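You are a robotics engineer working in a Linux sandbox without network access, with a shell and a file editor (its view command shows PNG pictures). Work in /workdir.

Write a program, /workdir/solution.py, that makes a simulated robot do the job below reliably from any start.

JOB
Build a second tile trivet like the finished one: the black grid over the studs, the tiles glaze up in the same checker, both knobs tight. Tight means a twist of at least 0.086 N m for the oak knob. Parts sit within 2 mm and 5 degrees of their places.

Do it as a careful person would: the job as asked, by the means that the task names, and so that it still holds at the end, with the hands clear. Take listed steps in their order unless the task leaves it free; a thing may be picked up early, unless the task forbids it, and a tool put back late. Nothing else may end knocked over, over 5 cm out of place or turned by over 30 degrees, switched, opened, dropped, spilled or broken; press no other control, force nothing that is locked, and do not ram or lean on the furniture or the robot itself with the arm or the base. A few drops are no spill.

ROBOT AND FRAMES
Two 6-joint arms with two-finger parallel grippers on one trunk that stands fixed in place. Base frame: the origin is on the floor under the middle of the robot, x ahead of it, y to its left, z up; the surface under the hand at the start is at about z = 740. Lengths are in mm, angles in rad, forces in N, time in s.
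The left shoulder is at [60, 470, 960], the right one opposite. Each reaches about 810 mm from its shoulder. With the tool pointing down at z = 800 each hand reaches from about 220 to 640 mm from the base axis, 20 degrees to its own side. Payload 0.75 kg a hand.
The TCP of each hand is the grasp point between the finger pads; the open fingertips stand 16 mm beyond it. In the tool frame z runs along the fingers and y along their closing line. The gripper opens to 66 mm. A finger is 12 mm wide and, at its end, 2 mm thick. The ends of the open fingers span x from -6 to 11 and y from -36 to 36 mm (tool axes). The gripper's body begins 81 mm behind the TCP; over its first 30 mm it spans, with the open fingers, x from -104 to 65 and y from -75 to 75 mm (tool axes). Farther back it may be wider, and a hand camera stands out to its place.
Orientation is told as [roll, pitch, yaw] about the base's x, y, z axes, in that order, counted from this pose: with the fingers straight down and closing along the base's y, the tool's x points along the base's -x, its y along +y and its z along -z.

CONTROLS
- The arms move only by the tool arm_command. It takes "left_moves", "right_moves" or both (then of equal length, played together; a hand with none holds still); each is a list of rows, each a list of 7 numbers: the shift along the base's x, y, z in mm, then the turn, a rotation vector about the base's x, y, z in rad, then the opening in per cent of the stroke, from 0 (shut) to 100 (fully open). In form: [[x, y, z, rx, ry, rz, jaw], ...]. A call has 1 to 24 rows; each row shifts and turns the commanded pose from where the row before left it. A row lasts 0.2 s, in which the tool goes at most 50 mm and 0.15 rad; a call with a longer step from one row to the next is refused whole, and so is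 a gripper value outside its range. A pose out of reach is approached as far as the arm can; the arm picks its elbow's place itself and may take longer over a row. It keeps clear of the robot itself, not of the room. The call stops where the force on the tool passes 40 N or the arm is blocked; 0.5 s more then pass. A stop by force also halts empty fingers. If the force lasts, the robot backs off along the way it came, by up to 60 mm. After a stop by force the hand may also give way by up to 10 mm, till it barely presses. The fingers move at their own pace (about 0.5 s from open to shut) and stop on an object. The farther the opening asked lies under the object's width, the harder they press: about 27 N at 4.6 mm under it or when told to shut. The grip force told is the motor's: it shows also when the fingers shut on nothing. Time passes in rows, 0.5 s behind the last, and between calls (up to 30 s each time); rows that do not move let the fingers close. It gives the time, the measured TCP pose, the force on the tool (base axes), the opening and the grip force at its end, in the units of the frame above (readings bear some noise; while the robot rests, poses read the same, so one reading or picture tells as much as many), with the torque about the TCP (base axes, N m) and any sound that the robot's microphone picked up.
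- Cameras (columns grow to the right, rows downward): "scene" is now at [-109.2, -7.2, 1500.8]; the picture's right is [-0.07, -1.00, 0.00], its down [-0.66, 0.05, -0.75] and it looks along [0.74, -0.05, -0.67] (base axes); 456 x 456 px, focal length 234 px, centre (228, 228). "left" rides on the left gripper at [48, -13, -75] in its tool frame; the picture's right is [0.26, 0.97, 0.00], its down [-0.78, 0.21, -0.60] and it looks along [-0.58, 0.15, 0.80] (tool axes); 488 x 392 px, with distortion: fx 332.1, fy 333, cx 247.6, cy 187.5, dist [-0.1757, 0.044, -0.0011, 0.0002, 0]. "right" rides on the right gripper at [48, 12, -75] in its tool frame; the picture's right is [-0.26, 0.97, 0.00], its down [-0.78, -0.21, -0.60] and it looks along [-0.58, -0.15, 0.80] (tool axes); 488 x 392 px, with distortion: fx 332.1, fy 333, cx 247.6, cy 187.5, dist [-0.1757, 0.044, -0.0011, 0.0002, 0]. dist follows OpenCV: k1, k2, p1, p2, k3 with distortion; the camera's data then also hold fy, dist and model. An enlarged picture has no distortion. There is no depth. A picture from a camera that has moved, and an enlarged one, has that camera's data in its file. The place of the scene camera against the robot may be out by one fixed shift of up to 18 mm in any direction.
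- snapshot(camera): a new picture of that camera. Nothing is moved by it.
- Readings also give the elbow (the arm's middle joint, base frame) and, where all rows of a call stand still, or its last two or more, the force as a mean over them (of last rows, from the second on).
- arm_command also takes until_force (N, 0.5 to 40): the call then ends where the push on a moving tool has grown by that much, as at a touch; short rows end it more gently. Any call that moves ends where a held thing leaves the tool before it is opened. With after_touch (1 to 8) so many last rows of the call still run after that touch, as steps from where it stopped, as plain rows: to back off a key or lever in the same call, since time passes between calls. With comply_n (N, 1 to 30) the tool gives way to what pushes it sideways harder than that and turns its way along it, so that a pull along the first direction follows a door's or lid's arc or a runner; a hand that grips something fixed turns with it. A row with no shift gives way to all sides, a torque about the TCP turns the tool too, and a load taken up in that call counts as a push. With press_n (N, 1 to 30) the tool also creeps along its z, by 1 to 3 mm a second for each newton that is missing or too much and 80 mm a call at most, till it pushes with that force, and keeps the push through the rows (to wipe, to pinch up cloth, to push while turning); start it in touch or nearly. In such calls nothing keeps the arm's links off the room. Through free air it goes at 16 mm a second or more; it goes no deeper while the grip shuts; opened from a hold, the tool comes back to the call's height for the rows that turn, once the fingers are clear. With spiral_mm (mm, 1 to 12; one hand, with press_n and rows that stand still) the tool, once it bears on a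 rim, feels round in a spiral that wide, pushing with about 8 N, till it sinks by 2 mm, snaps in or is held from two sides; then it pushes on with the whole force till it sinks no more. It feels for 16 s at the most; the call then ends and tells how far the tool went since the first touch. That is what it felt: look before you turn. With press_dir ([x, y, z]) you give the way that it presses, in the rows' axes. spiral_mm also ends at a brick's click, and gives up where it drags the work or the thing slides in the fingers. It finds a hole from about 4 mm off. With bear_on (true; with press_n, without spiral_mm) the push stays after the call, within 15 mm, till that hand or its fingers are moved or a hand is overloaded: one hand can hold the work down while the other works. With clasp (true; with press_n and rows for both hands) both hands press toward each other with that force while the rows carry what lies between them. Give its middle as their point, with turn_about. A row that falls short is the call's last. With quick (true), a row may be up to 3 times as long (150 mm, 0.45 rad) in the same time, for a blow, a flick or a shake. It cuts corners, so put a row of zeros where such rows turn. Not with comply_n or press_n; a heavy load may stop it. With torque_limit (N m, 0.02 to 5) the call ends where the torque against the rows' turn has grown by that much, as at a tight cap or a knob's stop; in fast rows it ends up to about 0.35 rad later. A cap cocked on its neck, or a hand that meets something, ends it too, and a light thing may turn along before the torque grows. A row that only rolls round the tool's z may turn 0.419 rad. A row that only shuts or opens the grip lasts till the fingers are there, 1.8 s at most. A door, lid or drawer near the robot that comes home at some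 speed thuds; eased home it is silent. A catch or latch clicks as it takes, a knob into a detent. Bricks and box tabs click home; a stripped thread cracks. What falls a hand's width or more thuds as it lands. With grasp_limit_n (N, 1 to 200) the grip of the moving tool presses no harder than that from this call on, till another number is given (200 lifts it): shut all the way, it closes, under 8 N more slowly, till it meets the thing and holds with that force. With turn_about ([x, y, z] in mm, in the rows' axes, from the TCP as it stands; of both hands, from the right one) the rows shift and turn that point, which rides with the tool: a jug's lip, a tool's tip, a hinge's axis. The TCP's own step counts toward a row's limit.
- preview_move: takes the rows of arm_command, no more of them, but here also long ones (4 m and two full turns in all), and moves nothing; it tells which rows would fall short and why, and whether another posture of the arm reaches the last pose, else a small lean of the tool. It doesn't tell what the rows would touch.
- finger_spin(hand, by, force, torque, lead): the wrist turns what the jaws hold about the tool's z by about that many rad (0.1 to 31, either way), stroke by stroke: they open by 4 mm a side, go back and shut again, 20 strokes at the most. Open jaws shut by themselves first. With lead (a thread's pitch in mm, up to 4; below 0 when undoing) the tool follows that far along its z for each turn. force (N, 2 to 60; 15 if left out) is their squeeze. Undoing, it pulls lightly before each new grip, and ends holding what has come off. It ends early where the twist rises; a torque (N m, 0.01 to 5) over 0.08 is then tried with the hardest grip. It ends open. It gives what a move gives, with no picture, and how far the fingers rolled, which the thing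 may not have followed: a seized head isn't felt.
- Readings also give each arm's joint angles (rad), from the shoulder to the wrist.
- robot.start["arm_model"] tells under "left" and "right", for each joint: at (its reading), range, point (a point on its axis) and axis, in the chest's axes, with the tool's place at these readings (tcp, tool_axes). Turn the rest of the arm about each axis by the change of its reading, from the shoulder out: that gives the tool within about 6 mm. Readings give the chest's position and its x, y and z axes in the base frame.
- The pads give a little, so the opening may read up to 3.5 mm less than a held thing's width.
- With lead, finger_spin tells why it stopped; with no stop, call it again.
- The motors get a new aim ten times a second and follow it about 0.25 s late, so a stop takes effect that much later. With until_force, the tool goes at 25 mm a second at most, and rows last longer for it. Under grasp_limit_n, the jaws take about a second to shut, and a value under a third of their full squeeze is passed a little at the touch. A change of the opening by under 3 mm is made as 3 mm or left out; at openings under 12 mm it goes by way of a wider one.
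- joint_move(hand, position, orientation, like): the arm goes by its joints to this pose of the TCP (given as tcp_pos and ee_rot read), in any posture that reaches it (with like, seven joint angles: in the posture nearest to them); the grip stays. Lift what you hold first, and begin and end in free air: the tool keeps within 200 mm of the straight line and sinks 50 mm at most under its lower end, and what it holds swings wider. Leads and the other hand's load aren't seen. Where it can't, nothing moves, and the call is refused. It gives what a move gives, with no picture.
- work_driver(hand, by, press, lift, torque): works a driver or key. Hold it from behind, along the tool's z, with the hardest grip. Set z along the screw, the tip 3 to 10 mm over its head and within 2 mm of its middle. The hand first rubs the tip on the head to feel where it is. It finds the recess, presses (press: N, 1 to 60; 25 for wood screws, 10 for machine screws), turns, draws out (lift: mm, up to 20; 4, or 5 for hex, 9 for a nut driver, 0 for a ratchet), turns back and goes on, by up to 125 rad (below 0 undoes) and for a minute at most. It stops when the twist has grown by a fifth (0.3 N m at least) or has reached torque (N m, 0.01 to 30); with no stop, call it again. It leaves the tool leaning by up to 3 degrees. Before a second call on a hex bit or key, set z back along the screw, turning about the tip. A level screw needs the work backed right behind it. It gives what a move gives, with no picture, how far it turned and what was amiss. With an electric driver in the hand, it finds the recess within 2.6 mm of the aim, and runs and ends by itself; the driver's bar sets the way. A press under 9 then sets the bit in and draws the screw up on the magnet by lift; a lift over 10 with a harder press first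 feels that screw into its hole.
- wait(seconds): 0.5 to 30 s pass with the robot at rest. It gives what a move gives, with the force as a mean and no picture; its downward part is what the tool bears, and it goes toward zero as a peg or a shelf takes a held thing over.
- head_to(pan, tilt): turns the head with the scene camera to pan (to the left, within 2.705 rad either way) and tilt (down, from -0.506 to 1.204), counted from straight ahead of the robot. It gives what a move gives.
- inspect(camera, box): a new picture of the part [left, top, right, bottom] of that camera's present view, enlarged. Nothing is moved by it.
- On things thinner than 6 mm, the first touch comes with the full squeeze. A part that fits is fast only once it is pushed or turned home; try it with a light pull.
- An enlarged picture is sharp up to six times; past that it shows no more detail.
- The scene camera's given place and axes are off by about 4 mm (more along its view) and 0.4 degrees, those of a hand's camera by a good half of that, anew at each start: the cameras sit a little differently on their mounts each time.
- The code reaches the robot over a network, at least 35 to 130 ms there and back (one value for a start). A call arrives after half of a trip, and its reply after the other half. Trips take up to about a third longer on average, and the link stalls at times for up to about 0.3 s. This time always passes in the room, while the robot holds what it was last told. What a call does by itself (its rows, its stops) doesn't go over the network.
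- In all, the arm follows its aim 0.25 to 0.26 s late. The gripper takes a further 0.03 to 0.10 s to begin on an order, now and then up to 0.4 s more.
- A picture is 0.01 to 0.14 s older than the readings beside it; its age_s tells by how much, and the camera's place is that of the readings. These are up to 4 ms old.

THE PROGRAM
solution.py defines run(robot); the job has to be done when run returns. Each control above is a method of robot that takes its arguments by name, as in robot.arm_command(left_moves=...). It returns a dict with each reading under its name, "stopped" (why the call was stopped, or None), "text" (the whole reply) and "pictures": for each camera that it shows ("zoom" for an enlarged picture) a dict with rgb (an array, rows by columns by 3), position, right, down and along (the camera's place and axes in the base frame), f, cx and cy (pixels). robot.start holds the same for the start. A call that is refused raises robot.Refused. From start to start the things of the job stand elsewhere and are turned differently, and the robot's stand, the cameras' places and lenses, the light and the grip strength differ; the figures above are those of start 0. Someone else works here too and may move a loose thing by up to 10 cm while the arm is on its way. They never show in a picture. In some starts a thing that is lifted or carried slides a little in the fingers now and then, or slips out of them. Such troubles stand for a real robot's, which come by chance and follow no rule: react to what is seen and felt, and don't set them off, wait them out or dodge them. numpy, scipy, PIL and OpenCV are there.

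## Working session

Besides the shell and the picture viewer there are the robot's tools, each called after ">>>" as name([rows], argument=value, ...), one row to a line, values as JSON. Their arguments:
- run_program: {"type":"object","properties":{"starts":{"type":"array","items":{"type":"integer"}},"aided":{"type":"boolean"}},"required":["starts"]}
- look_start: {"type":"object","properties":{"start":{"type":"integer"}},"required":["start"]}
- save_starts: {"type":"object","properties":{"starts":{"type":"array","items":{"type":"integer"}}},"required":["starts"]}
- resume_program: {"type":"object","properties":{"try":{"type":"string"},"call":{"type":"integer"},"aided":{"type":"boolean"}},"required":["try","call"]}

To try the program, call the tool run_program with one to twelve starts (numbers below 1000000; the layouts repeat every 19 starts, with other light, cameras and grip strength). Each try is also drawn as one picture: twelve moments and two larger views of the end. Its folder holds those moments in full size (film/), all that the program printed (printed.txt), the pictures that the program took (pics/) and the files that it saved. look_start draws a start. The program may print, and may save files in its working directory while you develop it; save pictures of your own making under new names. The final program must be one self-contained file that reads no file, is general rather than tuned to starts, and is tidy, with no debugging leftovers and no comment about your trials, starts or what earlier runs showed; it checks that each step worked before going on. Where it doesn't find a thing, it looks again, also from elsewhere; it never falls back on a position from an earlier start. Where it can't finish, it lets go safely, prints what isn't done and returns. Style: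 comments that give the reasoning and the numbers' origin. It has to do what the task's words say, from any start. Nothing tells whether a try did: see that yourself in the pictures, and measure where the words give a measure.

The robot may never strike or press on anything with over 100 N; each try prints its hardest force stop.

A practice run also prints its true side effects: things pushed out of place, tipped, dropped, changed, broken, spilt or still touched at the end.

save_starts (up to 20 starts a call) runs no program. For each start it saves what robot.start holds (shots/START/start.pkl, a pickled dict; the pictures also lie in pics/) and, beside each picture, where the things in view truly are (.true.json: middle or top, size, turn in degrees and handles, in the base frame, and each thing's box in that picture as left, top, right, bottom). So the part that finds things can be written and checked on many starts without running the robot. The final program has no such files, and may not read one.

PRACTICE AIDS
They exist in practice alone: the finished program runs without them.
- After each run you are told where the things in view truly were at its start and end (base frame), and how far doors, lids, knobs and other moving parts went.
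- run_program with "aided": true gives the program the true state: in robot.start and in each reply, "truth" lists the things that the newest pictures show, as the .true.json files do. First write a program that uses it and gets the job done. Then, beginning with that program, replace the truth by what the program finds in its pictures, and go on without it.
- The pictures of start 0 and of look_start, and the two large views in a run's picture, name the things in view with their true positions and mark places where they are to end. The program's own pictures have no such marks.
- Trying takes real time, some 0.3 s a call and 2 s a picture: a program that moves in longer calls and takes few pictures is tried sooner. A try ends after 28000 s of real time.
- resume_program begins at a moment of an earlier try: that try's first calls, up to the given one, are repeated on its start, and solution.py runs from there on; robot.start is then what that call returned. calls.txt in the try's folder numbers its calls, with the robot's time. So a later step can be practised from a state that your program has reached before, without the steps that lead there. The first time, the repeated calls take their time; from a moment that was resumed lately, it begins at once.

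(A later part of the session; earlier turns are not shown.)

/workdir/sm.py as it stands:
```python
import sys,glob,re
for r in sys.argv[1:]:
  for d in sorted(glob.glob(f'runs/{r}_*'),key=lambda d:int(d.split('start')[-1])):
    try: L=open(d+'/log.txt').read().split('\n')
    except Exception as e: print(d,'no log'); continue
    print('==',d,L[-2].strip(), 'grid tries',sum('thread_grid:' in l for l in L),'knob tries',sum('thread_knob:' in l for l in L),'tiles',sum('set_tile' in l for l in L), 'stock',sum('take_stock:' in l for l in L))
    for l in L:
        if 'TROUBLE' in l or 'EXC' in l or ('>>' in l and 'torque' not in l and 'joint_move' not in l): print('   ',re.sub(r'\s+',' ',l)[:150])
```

>>> run_program(starts=[55,57,58,59,66,68,70,72], aided=true)

```text
start 55: the program ran to its end; ended at 1829 s after 926 calls; force stops 0; side effects: none; picture: runs/043_start55/film.png
truly, at the start (base frame, mm): bare oak plinth middle [532.0, -66.0, 758.0], turned -86.0 degrees; black tile grid middle [429.0, -387.0, 764.0], turned -92.0 degrees; green tile middle [450.0, 276.0, 756.0], turned -98.0 degrees; cream tile middle [427.0, 132.0, 756.0], turned -30.0 degrees; green tile middle [445.0, 202.0, 756.0], turned -91.0 degrees; cream tile middle [515.0, 123.0, 756.0], turned -90.0 degrees; green tile middle [524.0, 271.0, 756.0], turned -95.0 degrees; cream tile middle [519.0, 197.0, 756.0], turned -97.0 degrees; green tile middle [593.0, 193.0, 756.0], turned -94.0 degrees; cream tile middle [589.0, 119.0, 756.0], turned -96.0 degrees; green tile middle [598.0, 266.0, 756.0], turned -92.0 degrees; oak knob middle [391.0, -572.0, 756.0], turned -144.0 degrees; oak knob middle [454.0, -554.0, 756.0], turned 53.0 degrees; tile board middle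 [519.0, 197.0, 744.0], turned -94.0 degrees
truly, at the end (base frame, mm): bare oak plinth middle [408.0, -48.0, 758.0], turned -93.0 degrees; black tile grid middle [409.0, -47.0, 762.0], turned 87.0 degrees; green tile middle [355.0, 11.0, 766.0], turned -2.0 degrees; cream tile middle [411.0, 9.0, 766.0], turned -3.0 degrees; green tile middle [468.0, 7.0, 766.0], turned -92.0 degrees; cream tile middle [465.0, -50.0, 766.0], turned -93.0 degrees; green tile middle [409.0, -47.0, 766.0], turned -92.0 degrees; cream tile middle [353.0, -45.0, 766.0], turned -92.0 degrees; green tile middle [350.0, -101.0, 766.0], turned 88.0 degrees; cream tile middle [406.0, -103.0, 766.0], turned 177.0 degrees; green tile middle [462.0, -106.0, 766.0], turned 88.0 degrees; oak knob middle [404.0, -154.0, 781.0], turned 33.0 degrees; oak knob middle [413.0, 59.0, 781.0], turned 56.0 degrees; grid board middle [429.0, -387.0, 750.0], turned -92.0 degrees
Starting over from a new look: a tile does not lie flat in its pocket
Starting over from a new look: a tile does not lie flat in its pocket
Starting over from a new look: injected drop
Starting over from a new look: injected drop
Starting over from a new look: injected drop
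Starting over from a new look: a part is not where it was
 926  1816 cpu 393

start 57: the program ran to its end; ended at 1805 s after 858 calls; force stops 0; side effects: none; picture: runs/043_start57/film.png
truly, at the start (base frame, mm): bare oak plinth middle [530.0, 25.0, 758.0], turned -90.0 degrees; black tile grid middle [435.0, -271.0, 764.0], turned -88.0 degrees; green tile middle [450.0, 355.0, 756.0], turned -89.0 degrees; cream tile middle [421.0, 211.0, 754.0], turned -174.0 degrees; green tile middle [457.0, 282.0, 756.0], turned -82.0 degrees; cream tile middle [537.0, 214.0, 756.0], turned -81.0 degrees; green tile middle [524.0, 362.0, 756.0], turned -86.0 degrees; cream tile middle [530.0, 288.0, 756.0], turned -88.0 degrees; green tile middle [604.0, 294.0, 756.0], turned -85.0 degrees; cream tile middle [610.0, 220.0, 756.0], turned -87.0 degrees; green tile middle [598.0, 368.0, 756.0], turned -83.0 degrees; oak knob middle [367.0, -406.0, 765.0], turned -88.0 degrees; oak knob middle [465.0, -475.0, 756.0], turned -131.0 degrees; tile board middle [530.0, 288.0, 744.0], turned -85.0 degrees; grid board middle [435.0, -271.0, 750.0], turned -88.0 degrees; blue t-shirt middle [698.0, 604.0, 784.0], its own corners (two of the hem, then the upper outer ends) [[809.0, 608.0, 743.0], [695.0, 605.0, 741.0], [798.0, 675.0, 741.0], [773.0, 545.0, 741.0]], the middle of its top edge [575.0, 636.0, 743.0], 12% lying open
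truly, at the end (base frame, mm): bare oak plinth middle [406.0, 21.0, 758.0], turned -88.0 degrees; black tile grid middle [406.0, 21.0, 762.0], turned 92.0 degrees; green tile middle [465.0, -33.0, 766.0], turned 91.0 degrees; cream tile middle [404.0, 77.0, 766.0], turned -88.0 degrees; green tile middle [460.0, 79.0, 766.0], turned 2.0 degrees; cream tile middle [463.0, 22.0, 766.0], turned -88.0 degrees; green tile middle [348.0, 75.0, 766.0], turned -88.0 degrees; cream tile middle [350.0, 18.0, 766.0], turned 92.0 degrees; green tile middle [353.0, -38.0, 766.0], turned -178.0 degrees; cream tile middle [409.0, -36.0, 766.0], turned -178.0 degrees; green tile middle [407.0, 20.0, 766.0], turned -88.0 degrees; oak knob middle [413.0, -85.0, 820.0], turned -89.0 degrees; oak knob middle [409.0, -86.0, 787.0], turned 41.0 degrees; grid board middle [435.0, -271.0, 750.0], turned -88.0 degrees; tile board middle [530.0, 288.0, 744.0], turned -85.0 degrees
Starting over from a new look: injected drop
Starting over from a new look: injected drop
Starting over from a new look: injected drop
Starting over from a new look: injected drop
Starting over from a new look: injected drop
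Starting over from a new look: the hand has come down on something
Starting over from a new look: a knob is not to be seen
Starting over from a new look: a knob is not to be seen
Starting over from a new look: a knob is not to be seen
Starting over from a new look: a knob is not to be seen
Starting over from a new look: a knob is not to be seen
Starting over from a new look: a knob is not to be seen
Starting over from a new look: a knob is not to be seen
Starting over from a new look: a knob is not to be seen
Not done: 2 of the knobs not tight
 858  1805 cpu 500

start 58: the program ran to its end; ended at 2194 s after 1213 calls; force stops 0; side effects: none; picture: runs/043_start58/film.png
truly, at the start (base frame, mm): bare oak plinth middle [480.0, 20.0, 758.0], turned -98.0 degrees; black tile grid middle [476.0, -300.0, 764.0], turned -89.0 degrees; green tile middle [426.0, 379.0, 756.0], turned -94.0 degrees; cream tile middle [426.0, 231.0, 756.0], turned -89.0 degrees; green tile middle [426.0, 305.0, 756.0], turned -87.0 degrees; cream tile middle [500.0, 231.0, 756.0], turned -86.0 degrees; green tile middle [500.0, 379.0, 756.0], turned -91.0 degrees; cream tile middle [500.0, 305.0, 756.0], turned -93.0 degrees; green tile middle [589.0, 306.0, 756.0], turned -7.0 degrees; cream tile middle [574.0, 231.0, 756.0], turned -92.0 degrees; green tile middle [574.0, 379.0, 756.0], turned -88.0 degrees; oak knob middle [405.0, -433.0, 765.0], turned -89.0 degrees; oak knob middle [340.0, -455.0, 756.0], turned 175.0 degrees; tile board middle [500.0, 305.0, 744.0], turned -90.0 degrees; grid board middle [476.0, -300.0, 750.0], turned -89.0 degrees
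truly, at the end (base frame, mm): bare oak plinth middle [405.0, -13.0, 758.0], turned -90.0 degrees; black tile grid middle [405.0, -13.0, 762.0], turned 90.0 degrees; green tile middle [348.0, -69.0, 766.0], turned -91.0 degrees; cream tile middle [405.0, 42.0, 766.0], turned 90.0 degrees; green tile middle [460.0, -71.0, 766.0], turned 89.0 degrees; cream tile middle [461.0, -14.0, 766.0], turned -91.0 degrees; green tile middle [350.0, 43.0, 766.0], turned 90.0 degrees; cream tile middle [349.0, -13.0, 766.0], turned -91.0 degrees; green tile middle [405.0, -13.0, 766.0], turned -1.0 degrees; cream tile middle [405.0, -69.0, 766.0], turned -91.0 degrees; green tile middle [462.0, 42.0, 766.0], turned -91.0 degrees; oak knob middle [404.0, -120.0, 781.0], turned 168.0 degrees; oak knob middle [405.0, 94.0, 781.0], turned -120.0 degrees; grid board middle [476.0, -300.0, 750.0], turned -89.0 degrees; tile board middle [500.0, 305.0, 744.0], turned -90.0 degrees
Starting over from a new look: injected drop
Starting over from a new look: a part is not where it was
Starting over from a new look: injected drop
Starting over from a new look: injected drop
Starting over from a new look: the left arm stopped: stopped in row 5 (left hand): the held thing left the tool; the commanded pose is now the measured one
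Starting over from a new look: the hand has come down on something
Starting over from a new look: the hand has come down on something
Starting over from a new look: a part is not where it was
Starting over from a new look: injected drop
Starting over from a new look: a knob has come off its stud
Starting over from a new look: injected drop
Starting over from a new look: a knob has come off its stud
Starting over from a new look: a part is not where it was
1213  2189 cpu 409

start 59: the program ran to its end; ended at 2141 s after 1044 calls; force stops 0; side effects: none; picture: runs/043_start59/film.png
truly, at the start (base frame, mm): bare oak plinth middle [494.0, -73.0, 758.0], turned -89.0 degrees; black tile grid middle [385.0, -376.0, 764.0], turned -89.0 degrees; green tile middle [355.0, 258.0, 756.0], turned 30.0 degrees; cream tile middle [342.0, 105.0, 755.0], turned 83.0 degrees; green tile middle [380.0, 187.0, 756.0], turned -85.0 degrees; cream tile middle [456.0, 115.0, 756.0], turned -84.0 degrees; green tile middle [452.0, 263.0, 756.0], turned -89.0 degrees; cream tile middle [454.0, 189.0, 756.0], turned -91.0 degrees; green tile middle [528.0, 191.0, 756.0], turned -88.0 degrees; cream tile middle [557.0, 127.0, 756.0], turned 73.0 degrees; green tile middle [526.0, 265.0, 756.0], turned -86.0 degrees; oak knob middle [314.0, -509.0, 765.0], turned -89.0 degrees; oak knob middle [477.0, -572.0, 756.0], turned 93.0 degrees; tile board middle [454.0, 189.0, 744.0], turned -88.0 degrees; grid board middle [385.0, -376.0, 750.0], turned -89.0 degrees
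truly, at the end (base frame, mm): bare oak plinth middle [356.0, -69.0, 758.0], turned -91.0 degrees; black tile grid middle [356.0, -68.0, 762.0], turned 90.0 degrees; green tile middle [412.0, -12.0, 766.0], turned 90.0 degrees; cream tile middle [357.0, -12.0, 766.0], turned -1.0 degrees; green tile middle [300.0, -11.0, 766.0], turned 90.0 degrees; cream tile middle [356.0, -124.0, 766.0], turned -1.0 degrees; green tile middle [412.0, -125.0, 766.0], turned 89.0 degrees; cream tile middle [300.0, -68.0, 766.0], turned 180.0 degrees; green tile middle [300.0, -124.0, 766.0], turned -90.0 degrees; cream tile middle [413.0, -68.0, 766.0], turned 0.0 degrees; green tile middle [356.0, -68.0, 766.0], turned -91.0 degrees; oak knob middle [357.0, 38.0, 781.0], turned -112.0 degrees; oak knob middle [354.0, -176.0, 781.0], turned -108.0 degrees; grid board middle [385.0, -376.0, 750.0], turned -89.0 degrees
Starting over from a new look: a part is not where it was
Starting over from a new look: injected drop
Starting over from a new look: injected drop
Starting over from a new look: injected drop
Starting over from a new look: a part is not where it was
Starting over from a new look: no tile for a free pocket is in view and in reach
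Starting over from a new look: no tile for a free pocket is in view and in reach
Starting over from a new look: injected drop
Starting over from a new look: injected drop
1044  2129 cpu 493

start 66: the program ran to its end; ended at 1927 s after 1005 calls; force stops 0; side effects: none; picture: runs/043_start66/film.png
truly, at the start (base frame, mm): bare oak plinth middle [484.0, 72.0, 758.0], turned -86.0 degrees; black tile grid middle [386.0, -225.0, 764.0], turned -89.0 degrees; green tile middle [386.0, 435.0, 756.0], turned -98.0 degrees; cream tile middle [375.0, 288.0, 756.0], turned -93.0 degrees; green tile middle [381.0, 362.0, 756.0], turned -91.0 degrees; cream tile middle [449.0, 282.0, 756.0], turned -90.0 degrees; green tile middle [460.0, 430.0, 756.0], turned -95.0 degrees; cream tile middle [455.0, 356.0, 756.0], turned -97.0 degrees; green tile middle [528.0, 350.0, 756.0], turned -94.0 degrees; cream tile middle [592.0, 299.0, 747.0], turned -98.0 degrees; green tile middle [534.0, 424.0, 756.0], turned -92.0 degrees; oak knob middle [316.0, -359.0, 765.0], turned -89.0 degrees; oak knob middle [444.0, -422.0, 756.0], turned -172.0 degrees; grid board middle [386.0, -225.0, 750.0], turned -89.0 degrees; tile board middle [455.0, 356.0, 744.0], turned -94.0 degrees
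truly, at the end (base frame, mm): bare oak plinth middle [354.0, 76.0, 758.0], turned -89.0 degrees; black tile grid middle [354.0, 76.0, 762.0], turned 91.0 degrees; green tile middle [411.0, 21.0, 766.0], turned -89.0 degrees; cream tile middle [410.0, 77.0, 766.0], turned -179.0 degrees; green tile middle [299.0, 20.0, 766.0], turned -179.0 degrees; cream tile middle [354.0, 132.0, 766.0], turned -90.0 degrees; green tile middle [409.0, 134.0, 766.0], turned -89.0 degrees; cream tile middle [298.0, 76.0, 766.0], turned -179.0 degrees; green tile middle [297.0, 131.0, 766.0], turned 1.0 degrees; cream tile middle [355.0, 20.0, 766.0], turned 1.0 degrees; green tile middle [355.0, 77.0, 766.0], turned 1.0 degrees; oak knob middle [355.0, -31.0, 781.0], turned -81.0 degrees; oak knob middle [353.0, 183.0, 781.0], turned 34.0 degrees; tile board middle [455.0, 356.0, 744.0], turned -94.0 degrees; grid board middle [386.0, -225.0, 750.0], turned -89.0 degrees
Starting over from a new look: the hand has come down on something
Starting over from a new look: injected drop
Starting over from a new look: injected drop
Starting over from a new look: injected drop
Starting over from a new look: injected drop
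Starting over from a new look: the hand has come down on something
Starting over from a new look: injected drop
Starting over from a new look: a part is not where it was
1005  1918 cpu 397

start 68: the program ran to its end; ended at 1331 s after 784 calls; force stops 0; side effects: none; picture: runs/043_start68/film.png
truly, at the start (base frame, mm): bare oak plinth middle [450.0, 77.0, 758.0], turned -93.0 degrees; black tile grid middle [408.0, -225.0, 764.0], turned -95.0 degrees; green tile middle [399.0, 441.0, 756.0], turned -100.0 degrees; cream tile middle [384.0, 294.0, 756.0], turned -95.0 degrees; green tile middle [391.0, 368.0, 756.0], turned -93.0 degrees; cream tile middle [458.0, 287.0, 756.0], turned -92.0 degrees; green tile middle [472.0, 434.0, 756.0], turned -97.0 degrees; cream tile middle [465.0, 360.0, 756.0], turned -99.0 degrees; green tile middle [539.0, 353.0, 756.0], turned -96.0 degrees; cream tile middle [531.0, 279.0, 756.0], turned -98.0 degrees; green tile middle [546.0, 427.0, 756.0], turned -94.0 degrees; oak knob middle [324.0, -351.0, 765.0], turned -95.0 degrees; oak knob middle [473.0, -412.0, 756.0], turned 170.0 degrees; tile board middle [465.0, 360.0, 744.0], turned -96.0 degrees; grid board middle [408.0, -225.0, 750.0], turned -95.0 degrees; blue t-shirt middle [648.0, 654.0, 784.0], its own corners (two of the hem, then the upper outer ends) [[759.0, 658.0, 743.0], [645.0, 655.0, 741.0], [748.0, 725.0, 741.0], [723.0, 595.0, 741.0]], the middle of its top edge [525.0, 686.0, 743.0], 12% lying open
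truly, at the end (base frame, mm): bare oak plinth middle [345.0, 75.0, 758.0], turned -90.0 degrees; black tile grid middle [345.0, 75.0, 762.0], turned 89.0 degrees; green tile middle [288.0, 19.0, 766.0], turned 179.0 degrees; cream tile middle [290.0, 75.0, 766.0], turned 179.0 degrees; green tile middle [346.0, 74.0, 766.0], turned 179.0 degrees; cream tile middle [402.0, 74.0, 766.0], turned 179.0 degrees; green tile middle [290.0, 132.0, 766.0], turned 88.0 degrees; cream tile middle [346.0, 131.0, 766.0], turned -91.0 degrees; green tile middle [402.0, 130.0, 766.0], turned -90.0 degrees; cream tile middle [345.0, 19.0, 766.0], turned -1.0 degrees; green tile middle [401.0, 18.0, 766.0], turned 89.0 degrees; oak knob middle [324.0, -351.0, 765.0], turned -95.0 degrees; oak knob middle [459.0, -226.0, 765.0], turned -163.0 degrees; tile board middle [465.0, 360.0, 744.0], turned -96.0 degrees; grid board middle [408.0, -225.0, 750.0], turned -95.0 degrees
Starting over from a new look: injected drop
Starting over from a new look: injected drop
Starting over from a new look: injected drop
Starting over from a new look: a part is not where it was
Starting over from a new look: the left arm stopped: stopped in row 8 (left hand): the held thing left the tool; the commanded pose is now the measured one
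Starting over from a new look: the left arm stopped: stopped in row 6 (left hand): the held thing left the tool; the commanded pose is now the measured one
Starting over from a new look: injected drop
Starting over from a new look: injected drop
Starting over from a new look: the hand has come down on something
Starting over from a new look: the hand has come down on something
Starting over from a new look: the hand has come down on something
Starting over from a new look: the hand has come down on something
Starting over from a new look: the hand has come down on something
Starting over from a new look: the hand has come down on something
Not done: 2 of the knobs not tight
 784  1331 cpu 205

start 70: the program ran to its end; ended at 1388 s after 781 calls; force stops 0; side effects: none; picture: runs/043_start70/film.png
truly, at the start (base frame, mm): bare oak plinth middle [437.0, 59.0, 758.0], turned 166.0 degrees; black tile grid middle [415.0, -240.0, 764.0], turned -90.0 degrees; green tile middle [376.0, 429.0, 756.0], turned -94.0 degrees; cream tile middle [376.0, 281.0, 756.0], turned -89.0 degrees; green tile middle [376.0, 355.0, 756.0], turned -87.0 degrees; cream tile middle [450.0, 281.0, 756.0], turned -86.0 degrees; green tile middle [450.0, 429.0, 756.0], turned -91.0 degrees; cream tile middle [450.0, 355.0, 756.0], turned -93.0 degrees; green tile middle [524.0, 355.0, 756.0], turned -90.0 degrees; cream tile middle [524.0, 281.0, 756.0], turned -92.0 degrees; green tile middle [524.0, 429.0, 756.0], turned -88.0 degrees; oak knob middle [342.0, -372.0, 765.0], turned -90.0 degrees; oak knob middle [359.0, -420.0, 756.0], turned 82.0 degrees; tile board middle [450.0, 355.0, 744.0], turned -90.0 degrees; grid board middle [415.0, -240.0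, 750.0], turned -90.0 degrees
truly, at the end (base frame, mm): bare oak plinth middle [355.0, 37.0, 758.0], turned 92.0 degrees; black tile grid middle [355.0, 36.0, 762.0], turned 92.0 degrees; green tile middle [356.0, 37.0, 766.0], turned -178.0 degrees; cream tile middle [357.0, -19.0, 766.0], turned 1.0 degrees; green tile middle [300.0, -21.0, 766.0], turned 2.0 degrees; cream tile middle [354.0, 93.0, 766.0], turned -178.0 degrees; green tile middle [297.0, 91.0, 766.0], turned -178.0 degrees; cream tile middle [299.0, 35.0, 766.0], turned 2.0 degrees; green tile middle [413.0, -18.0, 766.0], turned -89.0 degrees; cream tile middle [412.0, 38.0, 766.0], turned -89.0 degrees; green tile middle [409.0, 94.0, 766.0], turned -178.0 degrees; oak knob middle [358.0, -70.0, 781.0], turned -12.0 degrees; oak knob middle [352.0, 144.0, 781.0], turned 52.0 degrees; tile board middle [450.0, 355.0, 744.0], turned -90.0 degrees; grid board middle [415.0, -240.0, 750.0], turned -90.0 degrees
Starting over from a new look: injected drop
Starting over from a new look: injected drop
Starting over from a new look: injected drop
Starting over from a new look: a part is not where it was
Starting over from a new look: injected drop
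 781  1382 cpu 134

start 72: the program ran to its end; ended at 939 s after 479 calls; force stops 0; side effects: none; picture: runs/043_start72/film.png
truly, at the start (base frame, mm): bare oak plinth middle [472.0, 25.0, 758.0], turned 0.0 degrees; black tile grid middle [483.0, -294.0, 764.0], turned -102.0 degrees; green tile middle [426.0, 329.0, 756.0], turned -94.0 degrees; cream tile middle [426.0, 181.0, 756.0], turned -89.0 degrees; green tile middle [426.0, 255.0, 756.0], turned -87.0 degrees; cream tile middle [500.0, 181.0, 756.0], turned -86.0 degrees; green tile middle [500.0, 329.0, 756.0], turned -91.0 degrees; cream tile middle [500.0, 255.0, 756.0], turned -93.0 degrees; green tile middle [574.0, 255.0, 756.0], turned -90.0 degrees; cream tile middle [574.0, 181.0, 756.0], turned -92.0 degrees; green tile middle [589.0, 325.0, 756.0], turned 38.0 degrees; oak knob middle [369.0, -524.0, 756.0], turned 155.0 degrees; oak knob middle [526.0, -439.0, 765.0], turned -102.0 degrees; grid board middle [483.0, -294.0, 750.0], turned -102.0 degrees; tile board middle [500.0, 255.0, 744.0], turned -90.0 degrees
truly, at the end (base frame, mm): bare oak plinth middle [399.0, 1.0, 758.0], turned -91.0 degrees; black tile grid middle [399.0, 1.0, 762.0], turned 89.0 degrees; green tile middle [411.0, 238.0, 756.0], turned -104.0 degrees; cream tile middle [427.0, 181.0, 756.0], turned -88.0 degrees; green tile middle [453.0, 217.0, 763.0], turned -96.0 degrees; cream tile middle [500.0, 181.0, 756.0], turned -86.0 degrees; green tile middle [363.0, 212.0, 752.0], turned 49.0 degrees; cream tile middle [500.0, 255.0, 756.0], turned -93.0 degrees; green tile middle [574.0, 255.0, 756.0], turned -90.0 degrees; cream tile middle [574.0, 181.0, 756.0], turned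 -92.0 degrees; green tile middle [589.0, 325.0, 756.0], turned 39.0 degrees; oak knob middle [369.0, -524.0, 756.0], turned 155.0 degrees; oak knob middle [526.0, -439.0, 765.0], turned -102.0 degrees; grid board middle [483.0, -294.0, 750.0], turned -102.0 degrees; tile board middle [500.0, 255.0, 744.0], turned -90.0 degrees
Starting over from a new look: the fingertips are too low on a tile
Starting over from a new look: the left arm stopped: stopped in row 4 (left hand): the held thing left the tool; the commanded pose is now the measured one
Starting over from a new look: the fingers did not get hold of the part
Starting over from a new look: injected drop
Starting over from a new look: the left arm stopped: stopped in row 14 (left hand): the held thing left the tool; the commanded pose is now the measured one
Starting over from a new look: injected drop
Starting over from a new look: the left arm stopped: stopped in row 5 (left hand): the held thing left the tool; the commanded pose is now the measured one
Starting over from a new look: injected drop
Starting over from a new look: the hand has come down on something
Not done: 9 of the tiles not set, 2 of the knobs not tight
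 479   939 cpu 269
```

```bash
cd /workdir && ls && wc -l dev/*.py && cat fn.sh && python sm.py 043 | head -120
```

```text
__pycache__
build.sh
ck.py
dev
dev_bak_0430
dev_bak_1310
dev_bak_1430
dump.py
ed.py
fn.sh
grips.py
lib.py
lowest.py
m1.py
m10.py
m11.py
m2.py
m3.py
m4.py
m5.py
m6.py
m7.py
m8.py
m9.py
mont.py
mosaics.pkl
pics
reach.py
rp.py
runs
shots
sl.py
sm.py
solution.py
start0
sv.py
t1.py
t10.py
t11.py
t12.py
t13.py
t2.py
t20.py
t21.py
t22.py
t23.py
t24.py
t25.py
t26.py
t27.py
t3.py
t4.py
t5.py
t6.py
t7.py
t8.py
t9.py
tools_list.py
v
x1.py
x2.py
x3.py
x4.py
x5.py
xs.py
   100 dev/a_geom.py
   171 dev/b_shapes.py
    33 dev/base.py
   220 dev/c_view.py
   100 dev/d_belief.py
    20 dev/e1.py
    22 dev/e2.py
    30 dev/e3.py
    34 dev/e4.py
    81 dev/e5.py
   288 dev/e_arm.py
   301 dev/f_survey.py
   166 dev/g_grasp.py
   808 dev/h_job.py
    24 dev/kin.py
    63 dev/vis0.py
    32 dev/x_drop.py
    12 dev/x_grid.py
    24 dev/x_inject.py
    11 dev/x_knob.py
    12 dev/x_look.py
     1 dev/x_ref.py
    28 dev/x_slide.py
    14 dev/x_tile.py
     3 dev/x_true.py
   141 dev/z_log.py
  2739 total
show () 
{ 
    awk -v a=$2 -v b=$3 '$1>=a && $1<=b' runs/$1/log.txt | sed 's/  */ /g' | cut -c1-${4:-130}
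}
== runs/043_start55 926  1816 cpu 393 grid tries 1 knob tries 2 tiles 12 stock 16
     57 111 >> arm_command the right tool went since the first touch: [0.3, -0.2, -8.0] | stopped in row 2 (right hand): it sank and bears again, or is he
     163 302 TROUBLE a tile does not lie flat in its pocket
     256 485 TROUBLE a tile does not lie flat in its pocket
     353 668 TROUBLE injected drop
     442 833 TROUBLE injected drop
     532 1040 TROUBLE injected drop
     620 1214 TROUBLE a part is not where it was
== runs/043_start57 858  1805 cpu 500 grid tries 1 knob tries 0 tiles 12 stock 21
     104 228 >> arm_command the right tool went since the first touch: [1.4, 1.4, -3.1] | stopped in row 2 (right hand): it sank and bears again, or is he
     132 288 TROUBLE injected drop
     165 349 TROUBLE injected drop
     224 469 TROUBLE injected drop
     563 1118 TROUBLE injected drop
     588 1161 TROUBLE injected drop
     634 1269 TROUBLE the hand has come down on something
     660 1328 TROUBLE a knob is not to be seen
     688 1401 TROUBLE a knob is not to be seen
     720 1486 TROUBLE a knob is not to be seen
     751 1559 TROUBLE a knob is not to be seen
     775 1615 TROUBLE a knob is not to be seen
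     805 1692 TROUBLE a knob is not to be seen
     832 1754 TROUBLE a knob is not to be seen
     856 1801 TROUBLE a knob is not to be seen
== runs/043_start58 1213  2189 cpu 409 grid tries 3 knob tries 4 tiles 14 stock 24
     59 110 >> arm_command the right tool went since the first touch: [1.9, -1.3, -1.8]
     70 136 >> arm_command the right tool went since the first touch: [1.6, -0.7, -2.1]
     81 155 >> arm_command the right tool went since the first touch: [-4.1, -1.1, -8.3] | stopped in row 2 (right hand): it sank and bears again, or is h
     189 336 TROUBLE injected drop
     245 455 TROUBLE a part is not where it was
     301 557 TROUBLE injected drop
     327 595 TROUBLE injected drop
     425 818 >> arm_command stopped in row 5 (left hand): the held thing left the tool; the commanded pose is now the measured one
     425 818 TROUBLE the left arm stopped: stopped in row 5 (left hand): the held thing left the tool; the commanded pose is now the measured one
     465 955 TROUBLE the hand has come down on something
     486 992 TROUBLE the hand has come down on something
     585 1164 TROUBLE a part is not where it was
     711 1350 TROUBLE injected drop
     757 1414 TROUBLE a knob has come off its stud
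     814 1501 TROUBLE injected drop
     864 1577 TROUBLE a knob has come off its stud
     881 1597 TROUBLE a part is not where it was
== runs/043_start59 1044  2129 cpu 493 grid tries 1 knob tries 2 tiles 14 stock 19
     105 205 TROUBLE a part is not where it was
     136 251 TROUBLE injected drop
     228 417 TROUBLE injected drop
     312 589 TROUBLE injected drop
     398 793 TROUBLE a part is not where it was
     489 1021 TROUBLE no tile for a free pocket is in view and in reach
     555 1211 TROUBLE no tile for a free pocket is in view and in reach
     652 1391 TROUBLE injected drop
     840 1774 TROUBLE injected drop
== runs/043_start66 1005  1918 cpu 397 grid tries 1 knob tries 2 tiles 12 stock 21
     21 44 TROUBLE the hand has come down on something
     78 150 >> arm_command the right tool went since the first touch: [-1.3, -3.1, -5.5] | stopped in row 2 (right hand): it sank and bears again, or is h
     105 200 TROUBLE injected drop
     160 301 TROUBLE injected drop
     217 432 TROUBLE injected drop
     487 905 TROUBLE injected drop
     522 988 TROUBLE the hand has come down on something
     766 1494 TROUBLE injected drop
     785 1527 TROUBLE a part is not where it was
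== runs/043_start68 784  1331 cpu 205 grid tries 1 knob tries 0 tiles 15 stock 22
     58 97 >> arm_command the right tool went since the first touch: [-1.6, -3.3, -6.6] | stopped in row 2 (right hand): it sank and bears again, or is he
     86 142 TROUBLE injected drop
     110 175 TROUBLE injected drop
     164 262 TROUBLE injected drop
     249 400 TROUBLE a part is not where it was
     339 563 >> arm_command stopped in row 8 (left hand): the held thing left the tool; the commanded pose is now the measured one
     339 563 TROUBLE the left arm stopped: stopped in row 8 (left hand): the held thing left the tool; the commanded pose is now the measured one
     388 639 >> arm_command stopped in row 6 (left hand): the held thing left the tool; the commanded pose is now the measured one
     388 639 TROUBLE the left arm stopped: stopped in row 6 (left hand): the held thing left the tool; the commanded pose is now the measured one
     525 871 TROUBLE injected drop
     589 974 TROUBLE injected drop
     612 1016 TROUBLE the hand has come down on something
     635 1061 TROUBLE the hand has come down on something
     659 1108 TROUBLE the hand has come down on something
     680 1148 TROUBLE the hand has come down on something
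     700 1180 TROUBLE the hand has come down on something
     719 1217 TROUBLE the hand has come down on something
== runs/043_start70 781  1382 cpu 134 grid tries 1 knob tries 3 tiles 11 stock 13
     62 113 >> arm_command the right tool went since the first touch: [-3.4, -4.0, -14.5] | stopped in row 2 (right hand): it sank and bears again, or is 
     138 243 TROUBLE injected drop
     213 372 TROUBLE injected drop
     408 712 TROUBLE injected drop
     427 746 TROUBLE a part is not where it was
     479 826 TROUBLE injected drop
== runs/043_start72 479   939 cpu 269 grid tries 2 knob tries 0 tiles 7 stock 17
     148 311 >> arm_command the right tool went since the first touch: [-1.8, -4.3, -8.1] | stopped in row 2 (right hand): it sank and bears again, or is 
     179 370 TROUBLE the fingertips are too low on a tile
     208 422 >> arm_command stopped in row 4 (left hand): the held thing left the tool; the commanded pose is now the measured one
     208 422 TROUBLE the left arm stopped: stopped in row 4 (left hand): the held thing left the tool; the commanded pose is now the measured one
     230 468 TROUBLE the fingers did not get hold of the part
     310 618 TROUBLE injected drop
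     334 661 >> arm_command stopped in row 14 (left hand): the held thing left the tool; the commanded pose is now the measured one
     334 661 TROUBLE the left arm stopped: stopped in row 14 (left hand): the held thing left the tool; the commanded pose is now the measured one
     363 717 TROUBLE injected drop
     426 833 >> arm_command stopped in row 5 (left hand): the held thing left the tool; the commanded pose is now the measured one
     426 833 TROUBLE the left arm stopped: stopped in row 5 (left hand): the held thing left the tool; the commanded pose is now the measured one
     455 888 TROUBLE injected drop
     477 936 TROUBLE the hand has come down on something
```

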